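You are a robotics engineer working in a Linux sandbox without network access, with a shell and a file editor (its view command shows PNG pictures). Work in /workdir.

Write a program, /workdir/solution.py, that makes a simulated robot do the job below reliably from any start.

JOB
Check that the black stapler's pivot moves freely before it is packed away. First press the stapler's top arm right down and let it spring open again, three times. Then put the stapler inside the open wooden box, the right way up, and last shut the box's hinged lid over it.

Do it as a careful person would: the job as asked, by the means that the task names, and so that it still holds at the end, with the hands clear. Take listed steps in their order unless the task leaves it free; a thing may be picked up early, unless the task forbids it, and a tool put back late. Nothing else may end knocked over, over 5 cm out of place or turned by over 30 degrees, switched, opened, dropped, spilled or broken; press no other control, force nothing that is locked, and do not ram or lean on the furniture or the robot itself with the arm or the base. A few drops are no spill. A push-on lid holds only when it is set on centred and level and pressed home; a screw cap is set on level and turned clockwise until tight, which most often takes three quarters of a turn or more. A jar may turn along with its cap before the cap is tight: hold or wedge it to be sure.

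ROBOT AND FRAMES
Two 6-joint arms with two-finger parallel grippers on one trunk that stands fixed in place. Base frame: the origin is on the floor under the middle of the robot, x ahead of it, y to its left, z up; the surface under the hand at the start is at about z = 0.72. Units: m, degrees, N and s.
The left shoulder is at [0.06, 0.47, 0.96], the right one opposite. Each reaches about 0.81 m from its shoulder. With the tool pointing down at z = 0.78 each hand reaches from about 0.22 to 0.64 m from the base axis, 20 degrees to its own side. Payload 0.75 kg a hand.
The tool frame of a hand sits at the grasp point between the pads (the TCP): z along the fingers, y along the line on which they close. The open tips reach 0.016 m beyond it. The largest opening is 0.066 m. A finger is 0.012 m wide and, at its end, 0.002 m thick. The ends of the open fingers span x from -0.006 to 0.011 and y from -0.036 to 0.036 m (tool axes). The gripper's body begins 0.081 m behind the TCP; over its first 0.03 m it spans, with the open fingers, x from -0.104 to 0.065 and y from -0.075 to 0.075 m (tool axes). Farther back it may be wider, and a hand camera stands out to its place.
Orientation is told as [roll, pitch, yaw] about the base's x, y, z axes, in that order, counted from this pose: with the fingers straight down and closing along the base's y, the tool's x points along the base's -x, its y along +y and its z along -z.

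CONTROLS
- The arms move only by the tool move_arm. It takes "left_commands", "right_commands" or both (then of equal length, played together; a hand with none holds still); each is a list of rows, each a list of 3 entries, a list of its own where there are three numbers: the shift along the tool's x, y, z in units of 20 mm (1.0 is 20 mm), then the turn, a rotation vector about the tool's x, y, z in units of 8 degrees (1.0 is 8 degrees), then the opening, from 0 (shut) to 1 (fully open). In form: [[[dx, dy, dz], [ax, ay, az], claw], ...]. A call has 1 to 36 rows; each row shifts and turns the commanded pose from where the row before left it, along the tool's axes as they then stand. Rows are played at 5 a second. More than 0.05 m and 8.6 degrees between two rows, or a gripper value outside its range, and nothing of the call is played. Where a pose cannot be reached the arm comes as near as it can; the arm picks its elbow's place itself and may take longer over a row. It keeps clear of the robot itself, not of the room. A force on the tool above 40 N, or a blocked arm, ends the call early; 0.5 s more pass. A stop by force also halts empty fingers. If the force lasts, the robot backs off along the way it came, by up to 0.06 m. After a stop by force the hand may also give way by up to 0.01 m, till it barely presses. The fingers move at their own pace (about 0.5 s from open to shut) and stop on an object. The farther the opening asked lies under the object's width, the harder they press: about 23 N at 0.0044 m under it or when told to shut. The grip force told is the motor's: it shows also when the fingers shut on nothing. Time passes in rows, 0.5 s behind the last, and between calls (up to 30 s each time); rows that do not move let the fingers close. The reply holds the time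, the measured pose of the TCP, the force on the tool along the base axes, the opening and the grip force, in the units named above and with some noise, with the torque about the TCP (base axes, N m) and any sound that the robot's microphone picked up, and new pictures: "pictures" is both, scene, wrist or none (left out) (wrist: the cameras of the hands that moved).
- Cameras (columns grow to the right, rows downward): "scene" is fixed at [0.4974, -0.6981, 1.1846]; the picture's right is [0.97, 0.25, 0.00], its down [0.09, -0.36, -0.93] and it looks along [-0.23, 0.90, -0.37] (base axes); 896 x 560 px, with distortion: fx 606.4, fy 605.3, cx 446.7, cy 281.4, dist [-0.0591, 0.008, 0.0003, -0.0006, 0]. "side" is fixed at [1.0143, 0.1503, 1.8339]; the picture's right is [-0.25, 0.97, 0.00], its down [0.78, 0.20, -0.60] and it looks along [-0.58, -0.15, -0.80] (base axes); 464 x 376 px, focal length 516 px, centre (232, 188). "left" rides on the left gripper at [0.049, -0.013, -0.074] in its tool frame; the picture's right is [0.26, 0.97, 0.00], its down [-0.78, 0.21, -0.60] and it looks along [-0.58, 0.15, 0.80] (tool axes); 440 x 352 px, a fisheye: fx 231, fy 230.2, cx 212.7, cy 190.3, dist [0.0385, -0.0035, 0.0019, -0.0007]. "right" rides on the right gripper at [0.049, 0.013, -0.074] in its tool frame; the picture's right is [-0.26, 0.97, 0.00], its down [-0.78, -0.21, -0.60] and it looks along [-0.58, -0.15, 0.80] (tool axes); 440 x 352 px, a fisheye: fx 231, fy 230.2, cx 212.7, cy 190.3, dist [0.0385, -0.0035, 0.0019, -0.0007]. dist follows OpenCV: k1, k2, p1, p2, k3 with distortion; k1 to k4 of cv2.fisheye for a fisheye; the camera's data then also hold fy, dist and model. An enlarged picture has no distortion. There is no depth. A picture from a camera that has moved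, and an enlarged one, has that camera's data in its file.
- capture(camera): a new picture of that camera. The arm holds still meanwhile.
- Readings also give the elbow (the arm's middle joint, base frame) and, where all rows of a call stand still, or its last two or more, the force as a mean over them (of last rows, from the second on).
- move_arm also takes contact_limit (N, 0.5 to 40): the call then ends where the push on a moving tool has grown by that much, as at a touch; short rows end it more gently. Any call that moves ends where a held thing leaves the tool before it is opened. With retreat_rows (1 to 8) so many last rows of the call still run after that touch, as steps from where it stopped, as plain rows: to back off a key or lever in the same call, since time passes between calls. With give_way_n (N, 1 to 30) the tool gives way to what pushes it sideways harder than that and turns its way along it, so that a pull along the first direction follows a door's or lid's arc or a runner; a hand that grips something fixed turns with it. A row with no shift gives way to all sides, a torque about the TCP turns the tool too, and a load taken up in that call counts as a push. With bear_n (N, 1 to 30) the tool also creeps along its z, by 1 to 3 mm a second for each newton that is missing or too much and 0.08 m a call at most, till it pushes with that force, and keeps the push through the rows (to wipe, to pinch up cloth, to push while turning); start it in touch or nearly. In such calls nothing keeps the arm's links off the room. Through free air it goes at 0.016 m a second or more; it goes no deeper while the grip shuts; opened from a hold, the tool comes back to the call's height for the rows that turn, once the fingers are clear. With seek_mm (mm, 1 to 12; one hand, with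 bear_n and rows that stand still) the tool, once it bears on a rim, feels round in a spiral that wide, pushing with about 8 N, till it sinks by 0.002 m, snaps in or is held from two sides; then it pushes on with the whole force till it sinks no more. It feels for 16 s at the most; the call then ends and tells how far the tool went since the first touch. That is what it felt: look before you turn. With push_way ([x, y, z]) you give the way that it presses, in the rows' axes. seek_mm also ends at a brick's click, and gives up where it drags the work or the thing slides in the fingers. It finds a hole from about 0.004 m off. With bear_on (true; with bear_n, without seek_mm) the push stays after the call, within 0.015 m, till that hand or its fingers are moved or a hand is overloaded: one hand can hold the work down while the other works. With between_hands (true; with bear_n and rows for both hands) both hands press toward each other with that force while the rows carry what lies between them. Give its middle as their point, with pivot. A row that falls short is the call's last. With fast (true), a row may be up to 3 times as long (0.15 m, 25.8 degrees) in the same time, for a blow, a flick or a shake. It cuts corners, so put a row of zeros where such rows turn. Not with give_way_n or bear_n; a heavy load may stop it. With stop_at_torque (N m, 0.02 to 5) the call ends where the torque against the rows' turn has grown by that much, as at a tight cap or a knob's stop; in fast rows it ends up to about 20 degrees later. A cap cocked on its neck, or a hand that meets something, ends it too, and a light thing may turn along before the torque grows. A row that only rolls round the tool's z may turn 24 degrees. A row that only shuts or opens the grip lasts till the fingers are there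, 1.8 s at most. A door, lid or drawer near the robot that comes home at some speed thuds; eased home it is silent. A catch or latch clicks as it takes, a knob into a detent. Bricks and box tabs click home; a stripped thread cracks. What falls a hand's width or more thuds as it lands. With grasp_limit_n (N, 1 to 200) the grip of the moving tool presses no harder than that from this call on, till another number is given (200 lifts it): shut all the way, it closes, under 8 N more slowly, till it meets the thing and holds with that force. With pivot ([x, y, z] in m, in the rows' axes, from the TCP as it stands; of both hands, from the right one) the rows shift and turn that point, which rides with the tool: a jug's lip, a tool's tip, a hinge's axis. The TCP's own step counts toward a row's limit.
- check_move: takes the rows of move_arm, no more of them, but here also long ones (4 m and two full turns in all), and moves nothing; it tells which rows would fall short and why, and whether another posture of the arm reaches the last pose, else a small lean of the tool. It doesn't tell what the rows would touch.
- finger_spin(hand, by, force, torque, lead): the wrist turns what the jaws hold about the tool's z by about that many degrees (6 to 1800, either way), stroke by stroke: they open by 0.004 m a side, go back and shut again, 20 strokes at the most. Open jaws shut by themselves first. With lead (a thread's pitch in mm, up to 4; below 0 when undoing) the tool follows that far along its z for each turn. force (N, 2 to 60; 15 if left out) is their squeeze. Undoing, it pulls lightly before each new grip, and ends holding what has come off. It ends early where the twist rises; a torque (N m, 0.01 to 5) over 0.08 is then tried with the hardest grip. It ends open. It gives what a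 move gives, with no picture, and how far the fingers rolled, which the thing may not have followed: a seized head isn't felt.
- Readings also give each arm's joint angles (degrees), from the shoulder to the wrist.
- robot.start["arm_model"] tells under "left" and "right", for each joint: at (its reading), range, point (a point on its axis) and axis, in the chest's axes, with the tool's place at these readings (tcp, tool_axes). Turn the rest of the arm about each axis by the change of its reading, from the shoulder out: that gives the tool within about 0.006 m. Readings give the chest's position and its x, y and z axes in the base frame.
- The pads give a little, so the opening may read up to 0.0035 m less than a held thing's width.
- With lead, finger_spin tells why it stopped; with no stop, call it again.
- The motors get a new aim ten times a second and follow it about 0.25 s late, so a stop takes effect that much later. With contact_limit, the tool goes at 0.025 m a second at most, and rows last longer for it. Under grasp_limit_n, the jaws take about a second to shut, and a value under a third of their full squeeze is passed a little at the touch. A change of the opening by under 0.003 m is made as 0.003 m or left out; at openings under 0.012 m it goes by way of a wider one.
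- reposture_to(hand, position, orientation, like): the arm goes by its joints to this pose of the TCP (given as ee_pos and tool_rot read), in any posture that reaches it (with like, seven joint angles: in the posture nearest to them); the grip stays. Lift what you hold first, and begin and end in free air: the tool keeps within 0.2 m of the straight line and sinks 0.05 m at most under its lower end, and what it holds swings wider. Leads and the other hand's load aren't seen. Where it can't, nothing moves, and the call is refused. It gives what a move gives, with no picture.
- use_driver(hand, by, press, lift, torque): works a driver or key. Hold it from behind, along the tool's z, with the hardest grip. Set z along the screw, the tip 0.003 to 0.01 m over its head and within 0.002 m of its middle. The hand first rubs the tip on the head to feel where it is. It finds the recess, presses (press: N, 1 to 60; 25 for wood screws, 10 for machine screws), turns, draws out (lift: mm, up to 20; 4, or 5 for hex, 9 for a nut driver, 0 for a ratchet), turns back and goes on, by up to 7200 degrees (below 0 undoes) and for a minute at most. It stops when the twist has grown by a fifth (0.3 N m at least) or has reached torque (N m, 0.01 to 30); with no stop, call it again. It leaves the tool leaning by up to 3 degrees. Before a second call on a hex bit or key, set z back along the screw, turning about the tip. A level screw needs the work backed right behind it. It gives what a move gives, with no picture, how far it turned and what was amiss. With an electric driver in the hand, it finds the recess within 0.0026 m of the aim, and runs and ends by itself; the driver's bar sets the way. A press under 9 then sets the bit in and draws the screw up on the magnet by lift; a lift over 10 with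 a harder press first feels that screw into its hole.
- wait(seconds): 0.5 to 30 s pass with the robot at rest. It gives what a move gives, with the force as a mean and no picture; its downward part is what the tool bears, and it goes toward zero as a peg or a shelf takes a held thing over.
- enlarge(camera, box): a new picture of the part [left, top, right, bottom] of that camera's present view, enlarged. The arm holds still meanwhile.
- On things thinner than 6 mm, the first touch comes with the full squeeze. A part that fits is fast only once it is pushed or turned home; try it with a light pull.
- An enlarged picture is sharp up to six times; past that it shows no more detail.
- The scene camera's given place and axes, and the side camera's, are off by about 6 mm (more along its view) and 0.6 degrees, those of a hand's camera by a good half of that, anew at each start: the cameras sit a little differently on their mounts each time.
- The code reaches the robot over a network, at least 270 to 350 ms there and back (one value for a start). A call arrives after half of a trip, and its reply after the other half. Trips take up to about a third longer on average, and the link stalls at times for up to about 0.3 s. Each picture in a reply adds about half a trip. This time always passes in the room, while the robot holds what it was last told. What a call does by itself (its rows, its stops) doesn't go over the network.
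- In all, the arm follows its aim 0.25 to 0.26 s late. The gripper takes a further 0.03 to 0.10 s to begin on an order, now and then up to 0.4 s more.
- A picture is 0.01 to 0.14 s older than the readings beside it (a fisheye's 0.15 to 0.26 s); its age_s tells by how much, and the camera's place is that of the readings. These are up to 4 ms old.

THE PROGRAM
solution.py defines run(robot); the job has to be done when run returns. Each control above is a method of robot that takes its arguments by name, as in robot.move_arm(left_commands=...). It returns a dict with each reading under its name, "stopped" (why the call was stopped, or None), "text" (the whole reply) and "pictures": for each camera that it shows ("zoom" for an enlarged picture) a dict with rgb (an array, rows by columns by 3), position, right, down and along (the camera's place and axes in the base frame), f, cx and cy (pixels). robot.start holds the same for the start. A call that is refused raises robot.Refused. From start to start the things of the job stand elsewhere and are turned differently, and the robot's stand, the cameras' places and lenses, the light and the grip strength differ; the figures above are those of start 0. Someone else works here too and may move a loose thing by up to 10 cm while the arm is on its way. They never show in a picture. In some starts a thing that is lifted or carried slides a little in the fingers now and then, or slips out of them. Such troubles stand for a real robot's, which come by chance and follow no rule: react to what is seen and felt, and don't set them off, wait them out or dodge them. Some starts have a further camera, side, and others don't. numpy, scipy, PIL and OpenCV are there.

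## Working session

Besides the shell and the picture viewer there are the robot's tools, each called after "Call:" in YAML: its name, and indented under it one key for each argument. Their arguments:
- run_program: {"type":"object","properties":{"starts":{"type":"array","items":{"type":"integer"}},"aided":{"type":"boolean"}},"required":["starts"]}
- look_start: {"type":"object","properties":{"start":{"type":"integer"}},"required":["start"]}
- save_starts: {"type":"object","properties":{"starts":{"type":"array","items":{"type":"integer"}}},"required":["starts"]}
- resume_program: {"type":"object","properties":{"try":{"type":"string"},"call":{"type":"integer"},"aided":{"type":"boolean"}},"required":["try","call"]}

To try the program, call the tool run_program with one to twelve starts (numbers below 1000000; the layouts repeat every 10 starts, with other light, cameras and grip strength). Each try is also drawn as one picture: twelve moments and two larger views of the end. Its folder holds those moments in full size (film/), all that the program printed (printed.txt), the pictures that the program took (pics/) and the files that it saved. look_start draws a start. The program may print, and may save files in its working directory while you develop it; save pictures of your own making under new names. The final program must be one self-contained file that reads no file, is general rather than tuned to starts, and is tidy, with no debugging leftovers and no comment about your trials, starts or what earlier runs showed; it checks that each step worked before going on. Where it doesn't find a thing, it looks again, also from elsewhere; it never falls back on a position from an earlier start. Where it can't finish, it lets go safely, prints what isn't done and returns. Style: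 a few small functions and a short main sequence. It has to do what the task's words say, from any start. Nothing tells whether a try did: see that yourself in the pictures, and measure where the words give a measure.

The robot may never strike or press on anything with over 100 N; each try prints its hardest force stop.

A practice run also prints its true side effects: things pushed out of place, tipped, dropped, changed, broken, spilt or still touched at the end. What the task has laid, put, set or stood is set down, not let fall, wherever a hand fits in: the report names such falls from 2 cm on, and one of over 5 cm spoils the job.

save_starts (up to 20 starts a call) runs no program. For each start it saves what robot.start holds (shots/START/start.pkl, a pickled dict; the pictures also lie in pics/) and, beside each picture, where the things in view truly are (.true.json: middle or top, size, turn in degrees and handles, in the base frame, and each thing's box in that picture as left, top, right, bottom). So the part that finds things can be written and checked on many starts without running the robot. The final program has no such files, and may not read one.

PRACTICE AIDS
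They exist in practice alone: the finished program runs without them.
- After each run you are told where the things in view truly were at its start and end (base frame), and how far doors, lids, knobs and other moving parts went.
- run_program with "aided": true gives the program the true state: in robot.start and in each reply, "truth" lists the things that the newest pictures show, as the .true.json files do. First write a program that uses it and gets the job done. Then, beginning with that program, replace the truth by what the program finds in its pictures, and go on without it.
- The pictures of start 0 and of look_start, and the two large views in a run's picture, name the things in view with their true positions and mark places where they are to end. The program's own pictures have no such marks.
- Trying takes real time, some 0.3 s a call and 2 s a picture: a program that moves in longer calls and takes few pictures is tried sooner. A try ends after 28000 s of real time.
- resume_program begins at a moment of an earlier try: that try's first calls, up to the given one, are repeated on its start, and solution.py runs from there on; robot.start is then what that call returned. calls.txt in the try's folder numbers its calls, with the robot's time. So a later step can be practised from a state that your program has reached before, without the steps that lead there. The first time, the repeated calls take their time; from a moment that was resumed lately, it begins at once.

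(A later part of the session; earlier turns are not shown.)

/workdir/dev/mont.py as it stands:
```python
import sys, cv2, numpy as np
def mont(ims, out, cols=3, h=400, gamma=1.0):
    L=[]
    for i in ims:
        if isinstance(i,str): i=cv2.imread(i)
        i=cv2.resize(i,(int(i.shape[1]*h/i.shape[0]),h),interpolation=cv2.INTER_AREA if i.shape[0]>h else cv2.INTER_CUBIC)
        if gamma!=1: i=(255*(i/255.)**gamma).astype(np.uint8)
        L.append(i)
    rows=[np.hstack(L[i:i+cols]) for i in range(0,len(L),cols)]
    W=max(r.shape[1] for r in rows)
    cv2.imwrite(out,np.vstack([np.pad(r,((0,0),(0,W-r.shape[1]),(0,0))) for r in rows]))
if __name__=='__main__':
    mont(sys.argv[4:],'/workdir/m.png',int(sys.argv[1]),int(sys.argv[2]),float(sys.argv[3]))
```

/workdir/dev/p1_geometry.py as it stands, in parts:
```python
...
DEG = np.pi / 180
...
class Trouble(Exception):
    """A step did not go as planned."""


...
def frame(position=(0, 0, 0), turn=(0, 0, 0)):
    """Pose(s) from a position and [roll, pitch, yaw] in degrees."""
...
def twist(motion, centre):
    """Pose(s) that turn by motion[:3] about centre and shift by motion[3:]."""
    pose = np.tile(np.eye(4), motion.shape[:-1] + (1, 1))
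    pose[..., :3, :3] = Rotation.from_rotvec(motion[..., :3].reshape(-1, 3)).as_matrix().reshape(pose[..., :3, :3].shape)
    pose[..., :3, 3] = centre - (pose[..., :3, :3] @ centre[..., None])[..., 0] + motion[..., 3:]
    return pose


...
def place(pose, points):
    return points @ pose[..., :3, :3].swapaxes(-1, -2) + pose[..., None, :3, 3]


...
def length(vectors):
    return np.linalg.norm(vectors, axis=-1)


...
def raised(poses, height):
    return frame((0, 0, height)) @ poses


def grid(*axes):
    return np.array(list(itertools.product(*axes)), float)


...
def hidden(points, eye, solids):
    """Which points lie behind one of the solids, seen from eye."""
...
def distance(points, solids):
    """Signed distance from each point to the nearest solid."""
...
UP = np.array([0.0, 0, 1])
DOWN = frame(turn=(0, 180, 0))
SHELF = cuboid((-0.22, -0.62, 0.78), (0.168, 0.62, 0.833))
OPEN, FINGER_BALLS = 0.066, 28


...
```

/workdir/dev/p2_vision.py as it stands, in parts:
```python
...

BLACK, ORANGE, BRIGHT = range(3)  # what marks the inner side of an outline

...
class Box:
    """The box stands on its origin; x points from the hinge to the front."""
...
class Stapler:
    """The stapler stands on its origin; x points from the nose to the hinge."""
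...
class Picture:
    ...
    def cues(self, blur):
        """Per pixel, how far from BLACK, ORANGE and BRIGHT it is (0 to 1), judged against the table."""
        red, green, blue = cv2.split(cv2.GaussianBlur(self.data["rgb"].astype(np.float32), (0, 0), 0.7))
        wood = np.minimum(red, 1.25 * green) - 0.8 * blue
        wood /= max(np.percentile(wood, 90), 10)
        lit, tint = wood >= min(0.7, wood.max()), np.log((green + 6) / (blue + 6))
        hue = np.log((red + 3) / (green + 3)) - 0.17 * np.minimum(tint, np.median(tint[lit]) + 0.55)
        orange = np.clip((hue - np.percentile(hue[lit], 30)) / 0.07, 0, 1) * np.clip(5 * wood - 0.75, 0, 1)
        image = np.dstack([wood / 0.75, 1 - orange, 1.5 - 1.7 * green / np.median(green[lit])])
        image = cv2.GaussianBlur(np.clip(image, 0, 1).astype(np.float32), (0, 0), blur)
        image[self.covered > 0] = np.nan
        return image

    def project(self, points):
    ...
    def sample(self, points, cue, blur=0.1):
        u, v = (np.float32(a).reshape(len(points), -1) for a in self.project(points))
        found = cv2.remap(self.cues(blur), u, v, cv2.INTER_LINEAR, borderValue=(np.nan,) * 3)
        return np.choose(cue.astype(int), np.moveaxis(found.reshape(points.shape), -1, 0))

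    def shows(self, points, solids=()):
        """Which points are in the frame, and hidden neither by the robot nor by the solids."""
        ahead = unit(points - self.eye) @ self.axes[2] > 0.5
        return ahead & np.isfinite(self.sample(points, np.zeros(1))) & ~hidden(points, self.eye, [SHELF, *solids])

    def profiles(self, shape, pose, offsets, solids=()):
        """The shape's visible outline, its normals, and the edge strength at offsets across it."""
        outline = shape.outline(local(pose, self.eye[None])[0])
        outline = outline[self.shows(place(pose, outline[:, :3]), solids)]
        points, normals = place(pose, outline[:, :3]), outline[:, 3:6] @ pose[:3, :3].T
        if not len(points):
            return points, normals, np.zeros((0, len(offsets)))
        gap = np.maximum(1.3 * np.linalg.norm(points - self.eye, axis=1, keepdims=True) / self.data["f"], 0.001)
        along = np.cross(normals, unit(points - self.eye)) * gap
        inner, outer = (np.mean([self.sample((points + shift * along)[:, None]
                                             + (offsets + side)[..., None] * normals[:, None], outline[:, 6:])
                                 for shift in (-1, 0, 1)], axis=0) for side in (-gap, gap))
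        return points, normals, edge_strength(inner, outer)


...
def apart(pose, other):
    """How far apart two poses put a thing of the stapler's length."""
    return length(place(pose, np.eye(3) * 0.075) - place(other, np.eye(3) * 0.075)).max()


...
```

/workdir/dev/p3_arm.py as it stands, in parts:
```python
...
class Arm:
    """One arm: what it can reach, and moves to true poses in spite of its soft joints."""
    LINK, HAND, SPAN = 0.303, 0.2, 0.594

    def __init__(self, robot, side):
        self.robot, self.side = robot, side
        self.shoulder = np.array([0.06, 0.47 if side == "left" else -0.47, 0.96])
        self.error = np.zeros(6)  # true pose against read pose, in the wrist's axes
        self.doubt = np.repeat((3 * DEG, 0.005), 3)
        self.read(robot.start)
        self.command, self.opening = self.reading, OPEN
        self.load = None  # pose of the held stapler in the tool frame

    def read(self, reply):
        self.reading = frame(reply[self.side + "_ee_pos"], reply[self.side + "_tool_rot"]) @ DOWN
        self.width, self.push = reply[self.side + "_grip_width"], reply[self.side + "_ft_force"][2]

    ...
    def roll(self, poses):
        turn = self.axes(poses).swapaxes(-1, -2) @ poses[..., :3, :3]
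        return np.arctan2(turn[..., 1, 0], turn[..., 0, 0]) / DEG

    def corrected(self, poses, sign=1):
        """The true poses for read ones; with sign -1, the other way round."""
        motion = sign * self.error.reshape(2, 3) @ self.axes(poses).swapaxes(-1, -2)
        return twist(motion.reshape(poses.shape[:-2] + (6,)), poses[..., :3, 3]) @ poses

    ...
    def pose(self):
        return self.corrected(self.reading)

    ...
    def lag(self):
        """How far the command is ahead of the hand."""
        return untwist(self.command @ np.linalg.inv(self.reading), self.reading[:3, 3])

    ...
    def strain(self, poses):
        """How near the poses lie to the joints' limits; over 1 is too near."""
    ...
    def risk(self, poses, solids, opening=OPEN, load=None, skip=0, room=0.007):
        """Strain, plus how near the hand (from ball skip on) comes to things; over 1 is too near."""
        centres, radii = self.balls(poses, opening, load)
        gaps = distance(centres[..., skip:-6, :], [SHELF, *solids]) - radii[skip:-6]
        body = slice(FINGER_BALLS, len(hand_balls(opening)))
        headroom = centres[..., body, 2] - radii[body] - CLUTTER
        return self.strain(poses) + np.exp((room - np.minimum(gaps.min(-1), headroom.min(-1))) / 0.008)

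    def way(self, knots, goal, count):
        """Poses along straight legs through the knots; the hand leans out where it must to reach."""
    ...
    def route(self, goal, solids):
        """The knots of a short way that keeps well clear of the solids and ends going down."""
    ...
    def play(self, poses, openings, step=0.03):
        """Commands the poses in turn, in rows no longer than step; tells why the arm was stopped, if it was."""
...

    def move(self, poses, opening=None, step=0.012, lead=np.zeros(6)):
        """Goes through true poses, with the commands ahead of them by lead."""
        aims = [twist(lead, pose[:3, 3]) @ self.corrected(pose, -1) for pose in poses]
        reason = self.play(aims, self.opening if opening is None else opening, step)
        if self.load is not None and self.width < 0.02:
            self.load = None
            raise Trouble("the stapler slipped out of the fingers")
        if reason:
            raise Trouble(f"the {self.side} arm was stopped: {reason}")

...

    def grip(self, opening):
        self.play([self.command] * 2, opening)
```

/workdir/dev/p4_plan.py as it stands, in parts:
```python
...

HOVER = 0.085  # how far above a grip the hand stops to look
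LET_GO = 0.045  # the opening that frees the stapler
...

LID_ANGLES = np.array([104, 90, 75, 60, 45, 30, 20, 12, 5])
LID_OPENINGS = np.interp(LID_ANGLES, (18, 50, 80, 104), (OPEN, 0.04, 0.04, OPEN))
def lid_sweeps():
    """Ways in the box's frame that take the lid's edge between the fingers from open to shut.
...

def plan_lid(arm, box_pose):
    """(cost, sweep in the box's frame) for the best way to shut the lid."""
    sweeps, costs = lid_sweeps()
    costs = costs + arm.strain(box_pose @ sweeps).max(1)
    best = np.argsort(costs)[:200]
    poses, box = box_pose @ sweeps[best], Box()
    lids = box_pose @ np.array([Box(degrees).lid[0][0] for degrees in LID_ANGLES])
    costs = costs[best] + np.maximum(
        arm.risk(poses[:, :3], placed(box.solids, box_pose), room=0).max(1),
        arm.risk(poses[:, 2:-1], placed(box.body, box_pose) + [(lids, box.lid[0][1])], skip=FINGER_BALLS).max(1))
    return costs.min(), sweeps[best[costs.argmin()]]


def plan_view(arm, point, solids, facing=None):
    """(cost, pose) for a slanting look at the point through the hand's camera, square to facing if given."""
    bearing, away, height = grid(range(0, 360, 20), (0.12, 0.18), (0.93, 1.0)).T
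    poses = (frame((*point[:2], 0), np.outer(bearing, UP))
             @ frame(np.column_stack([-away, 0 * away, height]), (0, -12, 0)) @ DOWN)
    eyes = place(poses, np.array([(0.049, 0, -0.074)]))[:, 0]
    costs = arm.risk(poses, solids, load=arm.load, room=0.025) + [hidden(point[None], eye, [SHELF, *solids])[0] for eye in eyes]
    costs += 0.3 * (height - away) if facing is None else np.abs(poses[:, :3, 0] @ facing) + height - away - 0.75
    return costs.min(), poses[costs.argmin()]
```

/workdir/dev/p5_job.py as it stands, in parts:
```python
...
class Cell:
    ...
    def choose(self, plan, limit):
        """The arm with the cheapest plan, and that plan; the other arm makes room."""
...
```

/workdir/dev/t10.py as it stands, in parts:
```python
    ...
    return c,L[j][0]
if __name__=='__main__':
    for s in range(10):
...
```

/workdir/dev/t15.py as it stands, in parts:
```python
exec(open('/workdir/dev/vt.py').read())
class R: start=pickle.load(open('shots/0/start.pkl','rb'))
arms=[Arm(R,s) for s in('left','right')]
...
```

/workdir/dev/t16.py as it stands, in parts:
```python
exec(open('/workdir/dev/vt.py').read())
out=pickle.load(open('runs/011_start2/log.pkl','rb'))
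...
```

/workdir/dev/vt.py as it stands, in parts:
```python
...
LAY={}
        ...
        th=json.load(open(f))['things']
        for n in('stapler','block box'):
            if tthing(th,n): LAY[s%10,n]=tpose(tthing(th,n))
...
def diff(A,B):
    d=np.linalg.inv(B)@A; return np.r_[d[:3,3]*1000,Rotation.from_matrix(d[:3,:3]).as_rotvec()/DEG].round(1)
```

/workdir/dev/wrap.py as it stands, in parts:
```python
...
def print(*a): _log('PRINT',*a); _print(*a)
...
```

View /workdir/m.png

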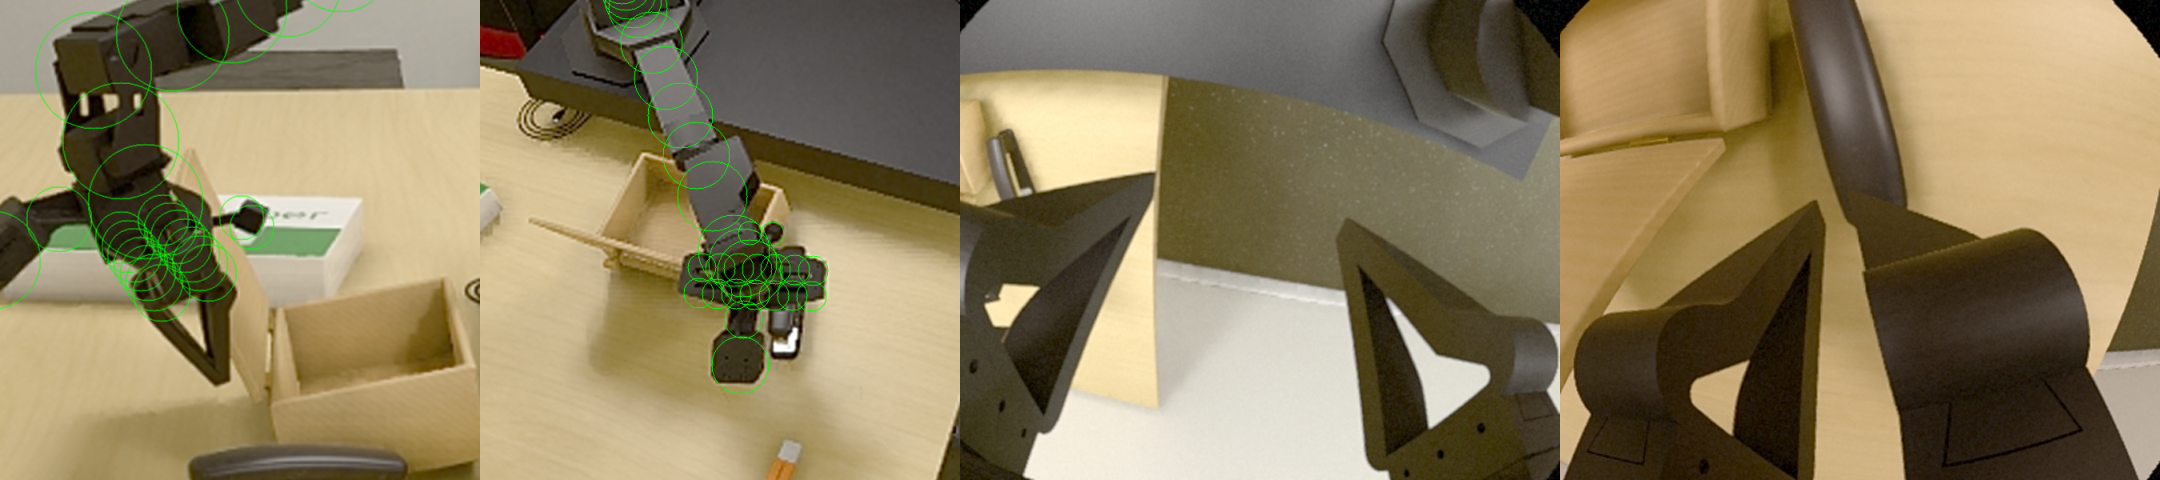

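```bash
cd /workdir; export OMP_NUM_THREADS=1 OPENBLAS_NUM_THREADS=1; mkdir -p dev/old1; cp dev/p?_*.py dev/old1/; python3 - <<'E'
def sub(f,a,b):
    s=open(f).read(); assert s.count(a)==1,(f,a,s.count(a)); open(f,'w').write(s.replace(a,b))
def between(f,a,b,new):
    s=open(f).read(); i=s.index(a); j=s.index(b,i) if b else len(s); open(f,'w').write(s[:i]+new+s[j:])
f='dev/p1_geometry.py'
sub(f,'''    """A step did not go as planned."""
''','''    """A step did not go as planned, and may be tried again."""


class Impasse(Exception):
    """The job cannot go on."""
''')
sub(f,"BLACK, ORANGE, BRIGHT = range(3)  # what marks the inner side of an outline","BLACK, ORANGE, BRIGHT, BARE = range(4)  # what marks the inner side of an outline, and bare table")
f='dev/p2_vision.py'
sub(f,'"""Per pixel, how far from BLACK, ORANGE and BRIGHT it is (0 to 1), judged against the table."""','"""Per pixel, how far from BLACK, ORANGE, BRIGHT and BARE it is (0 to 1), judged against the table."""')
sub(f,"""        image = np.dstack([wood / 0.75, 1 - orange, 1.5 - 1.7 * green / np.median(green[lit])])
""","""        foreign = np.maximum(6 * np.abs(hue - np.median(hue[lit])), 2.5 * (np.median(tint[lit]) - tint))
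        image = np.dstack([wood / 0.75, 1 - orange, 1.5 - 1.7 * green / np.median(green[lit]), np.maximum(foreign, 1 - wood)])
""")
sub(f,"""        u, v = (np.float32(a).reshape(len(points), -1) for a in self.project(points))
        found = cv2.remap(self.cues(blur), u, v, cv2.INTER_LINEAR, borderValue=(np.nan,) * 3)
        return np.choose(cue.astype(int), np.moveaxis(found.reshape(points.shape), -1, 0))
""","""        if not len(points):
            return np.zeros(points.shape[:-1])
        u, v = (np.float32(a).reshape(len(points), -1) for a in self.project(points))
        found = cv2.remap(self.cues(blur), u, v, cv2.INTER_LINEAR, borderValue=(np.nan,) * 4)
        return np.choose(np.int8(cue), np.moveaxis(found.reshape(*points.shape[:-1], 4), -1, 0))
""")
sub(f,"self.sample(points, np.zeros(1))","self.sample(points, BLACK)")
sub(f,"""        if not len(points):
            return points, normals, np.zeros((0, len(offsets)))
""","")
sub(f,"""    return length(place(pose, np.eye(3) * 0.075) - place(other, np.eye(3) * 0.075)).max()""",
"""    return length(place(pose, np.eye(3) * 0.075) - place(other, np.eye(3) * 0.075)).max(-1)""")
f='dev/p3_arm.py'
between(f,"    def move(self","    def grip(self",'''    def move(self, poses, opening=None, step=0.012, lead=np.zeros(6), touching=False):
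        """Goes through true poses, with the commands ahead of them by lead."""
        aims = [twist(lead, pose[:3, 3]) @ self.corrected(pose, -1) for pose in poses]
        reason = self.play(aims, self.opening if opening is None else opening, step)
        if self.load is not None and self.width < 0.02:
            self.load = None
            raise Trouble("the stapler slipped out of the fingers")
        if reason:
            raise Trouble(f"the {self.side} arm was stopped: {reason}")
        if self.push > self.BUMP and not touching:
            raise Trouble(f"the {self.side} hand met something")

    def settle(self, goal, within=0.003, touching=False):
        """Goes to a goal close by, down in short steps, and makes up for what the hand falls short."""
        for _ in range(4 + int(max((self.pose - goal)[2, 3], 0) / 0.013)):
            off = (self.pose - goal)[:3, 3]
            if length(off * (1, 1, 1 if off[2] > 0 else 0.5)) < within and apart(self.pose, goal) < 3 * within:
                return
            lead = self.lag * (off[2] * self.lag[5] < 2e-5)
            self.move([raised(goal, max(off[2] - 0.013, 0))], lead=lead, touching=touching)

    def feel(self, goal, depth, force):
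        """Creeps down past the goal till the hand stands hard, with that much force; tells whether it does."""
        lead, free = self.lag, max(self.push, 3)
        for height in np.arange((self.pose - goal)[2, 3] - 0.0035, -depth - 0.025, -0.0035):
            before = self.pose[2, 3]
            self.move([raised(goal, height)], lead=lead, touching=True)
            if self.push > free + force and self.pose[2, 3] > before - 0.0015:
                return True
            if self.pose[2, 3] < goal[2, 3] - depth:
                break
        return False

    def lift(self, height):
        self.move([raised(self.pose, height + self.SAG)])

    def travel(self, goal, solids, opening=None):
        """Goes through free air to about the goal."""
        knots, step = self.route(goal, solids), 0.03 if self.load is None else 0.02
        turn = np.ptp(self.roll(np.array([self.pose, goal])))
        poses = self.way(knots, goal, int(length(np.diff(knots, axis=0)).sum() / step + turn / 8) + 3)
        poses[1:, 2, 3] += np.where(np.diff(poses[:, 2, 3]) > 0.002, self.SAG, 0.01)
        self.move([*poses[1:-1], goal], opening, 0.04)

''')
sub(f,"""    LINK, HAND, SPAN = 0.303, 0.2, 0.594
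""","""    LINK, HAND, SPAN = 0.303, 0.2, 0.594
    SAG = 0.022  # how far a rising hand trails its command
    BUMP = 12  # a push from below that the joints' friction does not explain
""")
f='dev/p4_plan.py'
between(f,"HOVER = 0.085","LID_ANGLES = ",'''HOVER = 0.085  # how far above its goal the hand stops to look
WIDE, LET_GO = 0.058, 0.045  # the openings that go down over the stapler, and that free it
SAFE = 3  # the highest risk that a plan may run


def placed(solids, pose):
    return [(pose @ solid, half) for solid, half in solids]


def cheapest(options, costs, risks):
    """(cost, option) for the best of the options; the cost is infinite where none is safe."""
    totals = np.where(risks < SAFE, costs + risks, np.inf)
    return totals.min(), options[totals.argmin()]


def column_risk(arm, poses, solids, opening):
    """The risk of coming straight down to the poses from the height of a look."""
    column = np.array([raised(poses, height) for height in (0, HOVER / 2, HOVER)])
    risks = arm.strain(column).max(0)
    near = risks < SAFE
    risks[near] = arm.risk(column[:, near], solids, opening).max(0)
    return risks


def plan_press(arm, stapler_pose, solids):
    """(cost, hand pose in the stapler's frame) for the fingertips on the front of its top arm."""
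    pitch, yaw = grid(range(-35, 36, 5), range(0, 360, 15)).T
    poses = frame((-0.046, 0, 0.059), np.column_stack([0 * pitch, pitch, yaw])) @ DOWN
    poses = poses @ frame(np.column_stack([np.clip(pitch / 3000, -0.005, 0.005) - 0.002, 0 * pitch, 0 * pitch - 0.016]))
    costs = 0.1 * (pitch / 30) ** 2 + 0.5 * np.sin(yaw * DEG) ** 2 + apart(stapler_pose @ poses, arm.pose) / 2
    risks = np.maximum(column_risk(arm, stapler_pose @ poses, solids, OPEN),
                       arm.risk(raised(stapler_pose @ poses, -0.02), solids, 0.01))
    return cheapest(poses, costs, risks)


def grips():
    """Hand poses on the stapler's top arm, in its frame, and how awkward each is."""
    along, pitch, flip = grid((-0.015, 0, 0.015), range(-35, 36, 5), (0, 180)).T
    poses = frame(np.outer(along, (1, 0, -0.12)) + (0, 0, 0.045), np.outer(pitch, (0, 1, 0)))
    return poses @ frame(turn=np.outer(flip, UP)) @ DOWN, 0.1 * (pitch / 30) ** 2 + 0.15 * (along / 0.015) ** 2


def plan_berth(arm, box_pose, grip):
    """(cost, the stapler's pose in the box's frame) for putting it in with that grip."""
    x, y, tilt, yaw, flip = grid((0, 0.01, 0.02), (-0.008, 0, 0.008), (-7, 0, 7), range(-16, 17, 8), (-90, 90)).T
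    poses = frame(np.column_stack([x, y, Box.FLOOR + 0.001 * np.abs(tilt)]), np.column_stack([0 * x, tilt, yaw + flip]))
    gaps = distance(place(poses, Stapler.BALLS[:, :3]), BOX.body[1:]) - Stapler.BALLS[:, 3]
    return cheapest(poses, np.exp((0.007 - gaps.min(1)) / 0.008) + 0.04 * np.abs(tilt),
                    column_risk(arm, box_pose @ poses @ grip, placed(BOX.solids, box_pose), LET_GO))


def plan_pick(arm, stapler_pose, box_pose):
    """(cost, grip) for taking the stapler, if possible so that it can go straight into the box."""
    poses, costs = grips()
    risks = column_risk(arm, stapler_pose @ poses, placed(BOX.solids, box_pose), WIDE)
    for index in np.flatnonzero(risks < SAFE):
        costs[index] += min(plan_berth(arm, box_pose, poses[index])[0], 2 * SAFE)
    return cheapest(poses, costs + apart(stapler_pose @ poses, arm.pose) / 2, risks)


def plan_rest(arm, spots, box_pose, arms):
    """(cost, spot) for standing the held stapler on the table, where one of the arms can take it on to the box."""
    solids, onward = placed(BOX.solids, box_pose), np.full(len(spots), 2.0 * SAFE)
    for other, grip in itertools.product(arms, grips()[0][30:60]):
        cost = plan_berth(other, box_pose, grip)[0]
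        if cost < np.inf:
            onward = np.minimum(onward, cost + column_risk(other, spots @ grip, solids, WIDE))
    hands = spots @ np.linalg.inv(arm.load)
    return cheapest(spots, onward + apart(hands, arm.pose), column_risk(arm, hands, solids, LET_GO))


''')
between(f,"def plan_lid(",None,'''def plan_lid(arm, box_pose):
    """(cost, sweep in the box's frame) for shutting the lid."""
    sweeps, costs = lid_sweeps()
    best = np.argsort(costs + arm.strain(box_pose @ sweeps).max(1))[:200]
    poses, lids = box_pose @ sweeps[best], box_pose @ np.array([Box(degrees).lid[0][0] for degrees in LID_ANGLES])
    risks = np.maximum(
        arm.risk(poses[:, :3], placed(BOX.solids, box_pose), room=0).max(1),
        arm.risk(poses[:, 2:-1], placed(BOX.body, box_pose) + [(lids, BOX.lid[0][1])], skip=FINGER_BALLS).max(1))
    return cheapest(sweeps[best], costs[best], risks)


def plan_view(arm, point, solids, facing=None):
    """(cost, pose) for a look at the point through the hand's camera; low and square to facing, if given."""
    bearing, away = grid(range(0, 360, 20), (0.08, 0.13, 0.18)).T
    poses = (frame((*point[:2], 1.0 if facing is None else 0.93), np.outer(bearing, UP))
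             @ frame(np.outer(away, (-1, 0, 0)), (0, -12, 0)) @ DOWN)
    costs = np.array([2.0 * hidden(point[None], eye, [SHELF, *solids])[0] for eye in place(poses, HAND_EYE)[:, 0]])
    if facing is not None:
        costs += np.abs(poses[:, :3, 0] @ facing) - 3 * away
    return cheapest(poses, costs, arm.risk(poses, solids, load=arm.load, room=0.025))
''')
sub('dev/p1_geometry.py',"OPEN, FINGER_BALLS = 0.066, 28\n","HAND_EYE = np.array([(0.049, 0, -0.074)])\nOPEN, FINGER_BALLS = 0.066, 28\n")
open('dev/p1_geometry.py','a').write('''

BOX, SHUT_BOX = Box(), Box(0)
STAPLER, PRESSED_STAPLER = Stapler(), Stapler(Stapler.TRAVEL)
''')
E
cat > dev/t17.py <<'E'
exec(open('/workdir/dev/vt.py').read())
class R: start=pickle.load(open('shots/0/start.pkl','rb'))
arms=[Arm(R,s) for s in('left','right')]
def lean(P): return np.round(np.arccos(-P[...,2,2])/DEG)
def span(a,P): return np.round(length(P[...,:3,3]-.2*P[...,:3,2]-a.shoulder),3)
def best(f):
    o=[f(a) for a in arms]; i=int(np.argmin([x[0] for x in o])); return arms[i],*o[i]
def report(S,X,v=True):
    sol=placed(BOX.solids,X); t0=time.time()
    a0,c0,t=best(lambda a:plan_press(a,S,sol)); t1=time.time()
    a,c,g=best(lambda a:plan_pick(a,S,X)); cb,b=plan_berth(a,X,g); t2=time.time()
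    al,cl,sw=best(lambda a:plan_lid(a,X))
    if v: print(f'press {a0.side[0]} {c0:.2f}',lean(t),round(np.arctan2(t[1,1],t[0,1])/DEG-90),span(a0,S@t),f'| pick {a.side[0]} {c:.2f} berth {cb:.2f}',g[0,3].round(3),lean(g),span(a,S@g),span(a,X@b@g),f'| lid {al.side[0]} {cl:.2f}  {t1-t0:.1f} {t2-t1:.1f}')
    return c0,c,cb,cl
def moved(T,rng):
    d=rng.uniform(.05,.1); a=rng.uniform(0,2*np.pi)
    return frame((d*np.cos(a),d*np.sin(a),0))@T@frame(turn=(0,0,rng.uniform(-10,10)))
FOOT=grid(np.linspace(-.075,.075,9),(-.019,.019),(.01,.05))
if __name__=='__main__':
  if sys.argv[1]=='base':
    for s in range(10):
        print(s,end=' '); report(LAY[s,'stapler'],LAY[s,'block box'])
  else:
    rng=np.random.default_rng(int(sys.argv[2])); n=0
    for s in list(range(10))*int(sys.argv[3]):
        while True:
            S,X=LAY[s,'stapler'],LAY[s,'block box']
            if sys.argv[1]=='st': S=moved(S,rng)
            else: X=moved(X,rng)
            gap=distance(place(S,FOOT),placed(BOX.body,X)).min()
            if gap>.01 and place(S,FOOT)[:,0].min()>.17: break
        r=report(S,X,False); n+=1
        if max(r)==np.inf: print(s,np.round(r,1),'gap',round(gap,3),S[:2,3].round(2),X[:2,3].round(2),flush=True)
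    print('n',n)
E
python3 dev/t17.py base; (python3 dev/t17.py st 1 8 > o1.txt &  python3 dev/t17.py bx 2 8 > o2.txt; wait); cat o1.txt o2.txt
```

```text
0 Traceback (most recent call last):
  File "<stdin>", line 13, in <module>
  File "<stdin>", line 2, in sub
AssertionError: ('dev/p1_geometry.py', 'BLACK, ORANGE, BRIGHT = range(3)  # what marks the inner side of an outline', 0)
Traceback (most recent call last):
  File "/workdir/dev/t17.py", line 22, in <module>
    print(s,end=' '); report(LAY[s,'stapler'],LAY[s,'block box'])
                      ~~~~~~^^^^^^^^^^^^^^^^^^^^^^^^^^^^^^^^^^^^^
  File "/workdir/dev/t17.py", line 9, in report
    sol=placed(BOX.solids,X); t0=time.time()
               ^^^
NameError: name 'BOX' is not defined. Did you mean: 'Box'?
Traceback (most recent call last):
  File "/workdir/dev/t17.py", line 30, in <module>
    gap=distance(place(S,FOOT),placed(BOX.body,X)).min()
                                      ^^^
NameError: name 'BOX' is not defined. Did you mean: 'Box'?
Traceback (most recent call last):
  File "/workdir/dev/t17.py", line 30, in <module>
    gap=distance(place(S,FOOT),placed(BOX.body,X)).min()
                                      ^^^
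NameError: name 'BOX' is not defined. Did you mean: 'Box'?
```

```bash
cd /workdir; grep -n "BLACK, ORANGE, BRIGHT = \|^class \|^# ---" dev/p1_geometry.py dev/p2_vision.py; ls /tmp/bash_jobs.$UID/ | tail -2; ls /tmp/bash_jobs.$UID/$(ls -t /tmp/bash_jobs.$UID/ | sed -n 2p)
```

```text
dev/p1_geometry.py:20:class Trouble(Exception):
dev/p1_geometry.py:24:class Impasse(Exception):
dev/p1_geometry.py:28:# ---------------------------------------------------------------- geometry
dev/p2_vision.py:1:# ---------------------------------------------------------------- shapes
dev/p2_vision.py:3:BLACK, ORANGE, BRIGHT = range(3)  # what marks the inner side of an outline
dev/p2_vision.py:17:class Box:
dev/p2_vision.py:56:class Stapler:
dev/p2_vision.py:111:# ---------------------------------------------------------------- vision
dev/p2_vision.py:113:class Picture:
dev/p2_vision.py:227:class Match:
289490ed003f
289490ed003f
```

```bash
cd /workdir; export OMP_NUM_THREADS=1 OPENBLAS_NUM_THREADS=1; cat > dev/ed.py <<'E'
def sub(f,a,b):
    s=open(f).read()
    if s.count(a)!=1: print('!!! NOT APPLIED',f,a[:70],s.count(a)); return
    open(f,'w').write(s.replace(a,b))
def between(f,a,b,new):
    s=open(f).read()
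    if a not in s: print('!!! NOT APPLIED',f,a); return
    i=s.index(a); j=s.index(b,i) if b else len(s); open(f,'w').write(s[:i]+new+s[j:])
P1,P2,P3,P4,P5=['/workdir/dev/'+f+'.py' for f in('p1_geometry','p2_vision','p3_arm','p4_plan','p5_job')]
E
python3 - <<'E'
exec(open('dev/ed.py').read())
f=P2
sub(f,"BLACK, ORANGE, BRIGHT = range(3)  # what marks the inner side of an outline","BLACK, ORANGE, BRIGHT, BARE = range(4)  # what marks the inner side of an outline, and bare table")
sub(f,'"""Per pixel, how far from BLACK, ORANGE and BRIGHT it is (0 to 1), judged against the table."""','"""Per pixel, how far from BLACK, ORANGE, BRIGHT and BARE it is (0 to 1), judged against the table."""')
sub(f,"""        image = np.dstack([wood / 0.75, 1 - orange, 1.5 - 1.7 * green / np.median(green[lit])])
""","""        foreign = np.max([1 - wood, 6 * np.abs(hue - np.median(hue[lit])), 2.5 * (np.median(tint[lit]) - tint)], axis=0)
        image = np.dstack([wood / 0.75, 1 - orange, 1.5 - 1.7 * green / np.median(green[lit]), foreign])
""")
sub(f,"""        u, v = (np.float32(a).reshape(len(points), -1) for a in self.project(points))
        found = cv2.remap(self.cues(blur), u, v, cv2.INTER_LINEAR, borderValue=(np.nan,) * 3)
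        return np.choose(cue.astype(int), np.moveaxis(found.reshape(points.shape), -1, 0))
""","""        if not len(points):
            return np.zeros(points.shape[:-1])
        u, v = (np.float32(a).reshape(len(points), -1) for a in self.project(points))
        found = cv2.remap(self.cues(blur), u, v, cv2.INTER_LINEAR, borderValue=(np.nan,) * 4)
        return np.choose(np.int8(cue), np.moveaxis(found.reshape(*points.shape[:-1], 4), -1, 0))
""")
sub(f,"self.sample(points, np.zeros(1))","self.sample(points, BLACK)")
sub(f,"""        if not len(points):
            return points, normals, np.zeros((0, len(offsets)))
""","")
sub(f,"place(other, np.eye(3) * 0.075)).max()","place(other, np.eye(3) * 0.075)).max(-1)")
sub(f,"# ---------------------------------------------------------------- vision",'''BOX, SHUT_BOX = Box(), Box(0)
STAPLER, PRESSED_STAPLER = Stapler(), Stapler(Stapler.TRAVEL)


# ---------------------------------------------------------------- vision''')
sub(P1,"OPEN, FINGER_BALLS = 0.066, 28\n","HAND_EYE = np.array([(0.049, 0, -0.074)])\nOPEN, FINGER_BALLS = 0.066, 28\n")
f=P3
between(f,"    def move(self","    def grip(self",'''    def move(self, poses, opening=None, step=0.012, lead=np.zeros(6), touching=False):
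        """Goes through true poses, with the commands ahead of them by lead."""
        aims = [twist(lead, pose[:3, 3]) @ self.corrected(pose, -1) for pose in poses]
        reason = self.play(aims, self.opening if opening is None else opening, step)
        if self.load is not None and self.width < 0.02:
            self.load = None
            raise Trouble("the stapler slipped out of the fingers")
        if reason:
            raise Trouble(f"the {self.side} arm was stopped: {reason}")
        if self.push > self.BUMP and not touching:
            raise Trouble(f"the {self.side} hand met something")

    def settle(self, goal, within=0.003, touching=False):
        """Goes to a goal close by, down in short steps, and makes up for what the hand falls short."""
        for _ in range(4 + int(max((self.pose - goal)[2, 3], 0) / 0.013)):
            off = (self.pose - goal)[:3, 3]
            if length(off * (1, 1, 1 if off[2] > 0 else 0.5)) < within and apart(self.pose, goal) < 3 * within:
                return
            lead = self.lag * (off[2] * self.lag[5] < 2e-5)
            self.move([raised(goal, max(off[2] - 0.013, 0))], lead=lead, touching=touching)

    def feel(self, goal, depth, force):
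        """Creeps down, to depth under the goal at most, till the hand stands hard; tells whether it does."""
        lead, free = self.lag, max(self.push, 3)
        for height in np.arange((self.pose - goal)[2, 3] - 0.0035, -depth - 0.025, -0.0035):
            before = self.pose[2, 3]
            self.move([raised(goal, height)], lead=lead, touching=True)
            if self.push > free + force and self.pose[2, 3] > before - 0.0015:
                return True
            if self.pose[2, 3] < goal[2, 3] - depth:
                break
        return False

    def lift(self, height):
        self.move([raised(self.pose, height + self.SAG)])

    def travel(self, goal, solids, opening=None):
        """Goes through free air to about the goal."""
        knots, step = self.route(goal, solids), 0.03 if self.load is None else 0.02
        turn = np.ptp(self.roll(np.array([self.pose, goal])))
        poses = self.way(knots, goal, int(length(np.diff(knots, axis=0)).sum() / step + turn / 8) + 3)
        poses[1:, 2, 3] += np.where(np.diff(poses[:, 2, 3]) > 0.002, self.SAG, 0.01)
        self.move([*poses[1:-1], goal], opening, 0.04)

''')
sub(f,"""    LINK, HAND, SPAN = 0.303, 0.2, 0.594
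""","""    LINK, HAND, SPAN = 0.303, 0.2, 0.594
    SAG = 0.022  # how far a rising hand trails its command
    BUMP = 12  # a push from below that the joints' friction does not explain
""")
f=P4
between(f,"HOVER = 0.085","LID_ANGLES = ",'''HOVER = 0.085  # how far above its goal the hand stops to look
WIDE, LET_GO = 0.058, 0.045  # the openings that go down over the stapler, and that free it
SAFE = 3  # the highest risk that a plan may run


def placed(solids, pose):
    return [(pose @ solid, half) for solid, half in solids]


def cheapest(options, costs, risks):
    """(cost, option) for the best of the options; the cost is infinite where none is safe."""
    totals = np.where(risks < SAFE, costs + risks, np.inf)
    return totals.min(), options[totals.argmin()]


def column_risk(arm, poses, solids, opening):
    """The risk of coming straight down to the poses from the height of a look."""
    column = np.array([raised(poses, height) for height in (0, HOVER / 2, HOVER)])
    risks = arm.strain(column).max(0)
    near = risks < SAFE
    risks[near] = arm.risk(column[:, near], solids, opening).max(0)
    return risks


def plan_press(arm, stapler_pose, solids):
    """(cost, hand pose in the stapler's frame) for the fingertips on the front of its top arm."""
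    pitch, yaw = grid(range(-35, 36, 5), range(0, 360, 15)).T
    poses = frame((-0.046, 0, 0.059), np.column_stack([0 * pitch, pitch, yaw])) @ DOWN
    poses = poses @ frame(np.column_stack([np.clip(pitch / 3000, -0.005, 0.005) - 0.002, 0 * pitch, 0 * pitch - 0.016]))
    costs = 0.1 * (pitch / 30) ** 2 + 0.5 * np.sin(yaw * DEG) ** 2 + apart(stapler_pose @ poses, arm.pose) / 2
    risks = np.maximum(column_risk(arm, stapler_pose @ poses, solids, OPEN),
                       arm.risk(raised(stapler_pose @ poses, -0.02), solids, 0.01))
    return cheapest(poses, costs, risks)


def grips():
    """Hand poses on the stapler's top arm, in its frame, and how awkward each is."""
    along, pitch, flip = grid((-0.015, 0, 0.015), range(-35, 36, 5), (0, 180)).T
    poses = frame(np.outer(along, (1, 0, -0.12)) + (0, 0, 0.045), np.outer(pitch, (0, 1, 0)))
    return poses @ frame(turn=np.outer(flip, UP)) @ DOWN, 0.1 * (pitch / 30) ** 2 + 0.15 * (along / 0.015) ** 2


def plan_berth(arm, box_pose, grip):
    """(cost, the stapler's pose in the box's frame) for putting it in with that grip."""
    x, y, tilt, yaw, flip = grid((0, 0.01, 0.02), (-0.008, 0, 0.008), (-7, 0, 7), range(-16, 17, 8), (-90, 90)).T
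    poses = frame(np.column_stack([x, y, Box.FLOOR + 0.001 * np.abs(tilt)]), np.column_stack([0 * x, tilt, yaw + flip]))
    gaps = distance(place(poses, Stapler.BALLS[:, :3]), BOX.body[1:]) - Stapler.BALLS[:, 3]
    return cheapest(poses, np.exp((0.007 - gaps.min(1)) / 0.008) + 0.04 * np.abs(tilt),
                    column_risk(arm, box_pose @ poses @ grip, placed(BOX.solids, box_pose), LET_GO))


def plan_pick(arm, stapler_pose, box_pose):
    """(cost, grip) for taking the stapler, if possible so that it can go straight into the box."""
    poses, costs = grips()
    risks = column_risk(arm, stapler_pose @ poses, placed(BOX.solids, box_pose), WIDE)
    for index in np.flatnonzero(risks < SAFE):
        costs[index] += min(plan_berth(arm, box_pose, poses[index])[0], 2 * SAFE)
    return cheapest(poses, costs + apart(stapler_pose @ poses, arm.pose) / 2, risks)


def plan_rest(arm, spots, box_pose, arms):
    """(cost, spot) for standing the held stapler on the table, where one of the arms can take it on to the box."""
    solids, onward = placed(BOX.solids, box_pose), np.full(len(spots), 2.0 * SAFE)
    for other, grip in itertools.product(arms, grips()[0][30:60]):
        cost = plan_berth(other, box_pose, grip)[0]
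        if cost < np.inf:
            onward = np.minimum(onward, cost + column_risk(other, spots @ grip, solids, WIDE))
    hands = spots @ np.linalg.inv(arm.load)
    return cheapest(spots, onward + apart(hands, arm.pose), column_risk(arm, hands, solids, LET_GO))


''')
between(f,"def plan_lid(",None,'''def plan_lid(arm, box_pose):
    """(cost, sweep in the box's frame) for shutting the lid."""
    sweeps, costs = lid_sweeps()
    best = np.argsort(costs + arm.strain(box_pose @ sweeps).max(1))[:200]
    poses, lids = box_pose @ sweeps[best], box_pose @ np.array([Box(degrees).lid[0][0] for degrees in LID_ANGLES])
    risks = np.maximum(
        arm.risk(poses[:, :3], placed(BOX.solids, box_pose), room=0).max(1),
        arm.risk(poses[:, 2:-1], placed(BOX.body, box_pose) + [(lids, BOX.lid[0][1])], skip=FINGER_BALLS).max(1))
    return cheapest(sweeps[best], costs[best], risks)


def plan_view(arm, point, solids, facing=None):
    """(cost, pose) for a look at the point through the hand's camera; low and square to facing, if given."""
    bearing, away = grid(range(0, 360, 20), (0.08, 0.13, 0.18)).T
    poses = (frame((*point[:2], 1.0 if facing is None else 0.93), np.outer(bearing, UP))
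             @ frame(np.outer(away, (-1, 0, 0)), (0, -12, 0)) @ DOWN)
    costs = np.array([2.0 * hidden(point[None], eye, [SHELF, *solids])[0] for eye in place(poses, HAND_EYE)[:, 0]])
    if facing is not None:
        costs += np.abs(poses[:, :3, 0] @ facing) - 3 * away
    return cheapest(poses, costs, arm.risk(poses, solids, load=arm.load, room=0.025))
''')
E
python3 dev/t17.py base; (python3 dev/t17.py st 1 8 > o1.txt &  python3 dev/t17.py bx 2 8 > o2.txt; wait); cat o1.txt o2.txt
```

```text
0 press l 0.22 5.0 15 0.474 | pick r 1.14 berth 0.71 0.0 30.0 0.531 0.554 | lid r 0.36  0.1 0.8
1 press l 0.20 15.0 0 0.311 | pick l 0.76 berth 0.59 0.0 15.0 0.328 0.526 | lid l 0.50  0.1 2.4
2 press r 0.22 10.0 -180 0.452 | pick r 1.21 berth 0.59 -0.015 20.0 0.502 0.375 | lid r 0.84  0.1 2.9
3 press l 0.18 10.0 0 0.368 | pick l 1.25 berth 0.99 0.0 25.0 0.386 0.569 | lid l 0.53  0.1 0.8
4 press l 0.15 10.0 0 0.312 | pick l 0.84 berth 0.62 0.0 15.0 0.301 0.556 | lid l 0.30  0.1 1.4
5 press l 0.12 0.0 -180 0.387 | pick l 1.59 berth 1.19 -0.015 25.0 0.394 0.576 | lid l 0.56  0.1 0.7
6 press l 0.13 0.0 0 0.428 | pick r 1.40 berth 0.70 0.0 30.0 0.579 0.54 | lid r 0.20  0.1 0.6
7 press l 0.68 30.0 -120 0.406 | pick l 1.41 berth 0.69 0.0 20.0 0.457 0.566 | lid l 0.18  0.1 1.2
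8 press l 0.13 0.0 -180 0.425 | pick l 0.87 berth 0.64 0.0 20.0 0.367 0.556 | lid l 0.24  0.1 1.0
9 press l 0.19 5.0 -180 0.415 | pick l 1.09 berth 0.65 -0.015 20.0 0.384 0.564 | lid l 0.47  0.1 0.5
0 [0.7 inf inf 0.4] gap 0.014 [0.39 0.05] [ 0.52 -0.01]
0 [0.9 inf inf 0.4] gap 0.06 [0.41 0.11] [ 0.52 -0.01]
6 [0.1 6.1 inf 0.2] gap 0.159 [0.42 0.19] [ 0.56 -0.07]
6 [0.1 6.1 inf 0.2] gap 0.221 [0.35 0.21] [ 0.56 -0.07]
0 [0.6 inf inf 0.4] gap 0.014 [0.4  0.05] [ 0.52 -0.01]
n 80
0 [0.8 inf 1.8 0.5] gap 0.033 [0.32 0.08] [0.47 0.01]
0 [0.7 inf 1.3 0.5] gap 0.021 [0.32 0.08] [0.46 0.01]
6 [0.2 6.5 inf 0.2] gap 0.055 [0.36 0.13] [0.51 0.  ]
7 [0.5 inf 0.8 0.2] gap 0.022 [0.37 0.12] [ 0.39 -0.04]
n 80
```

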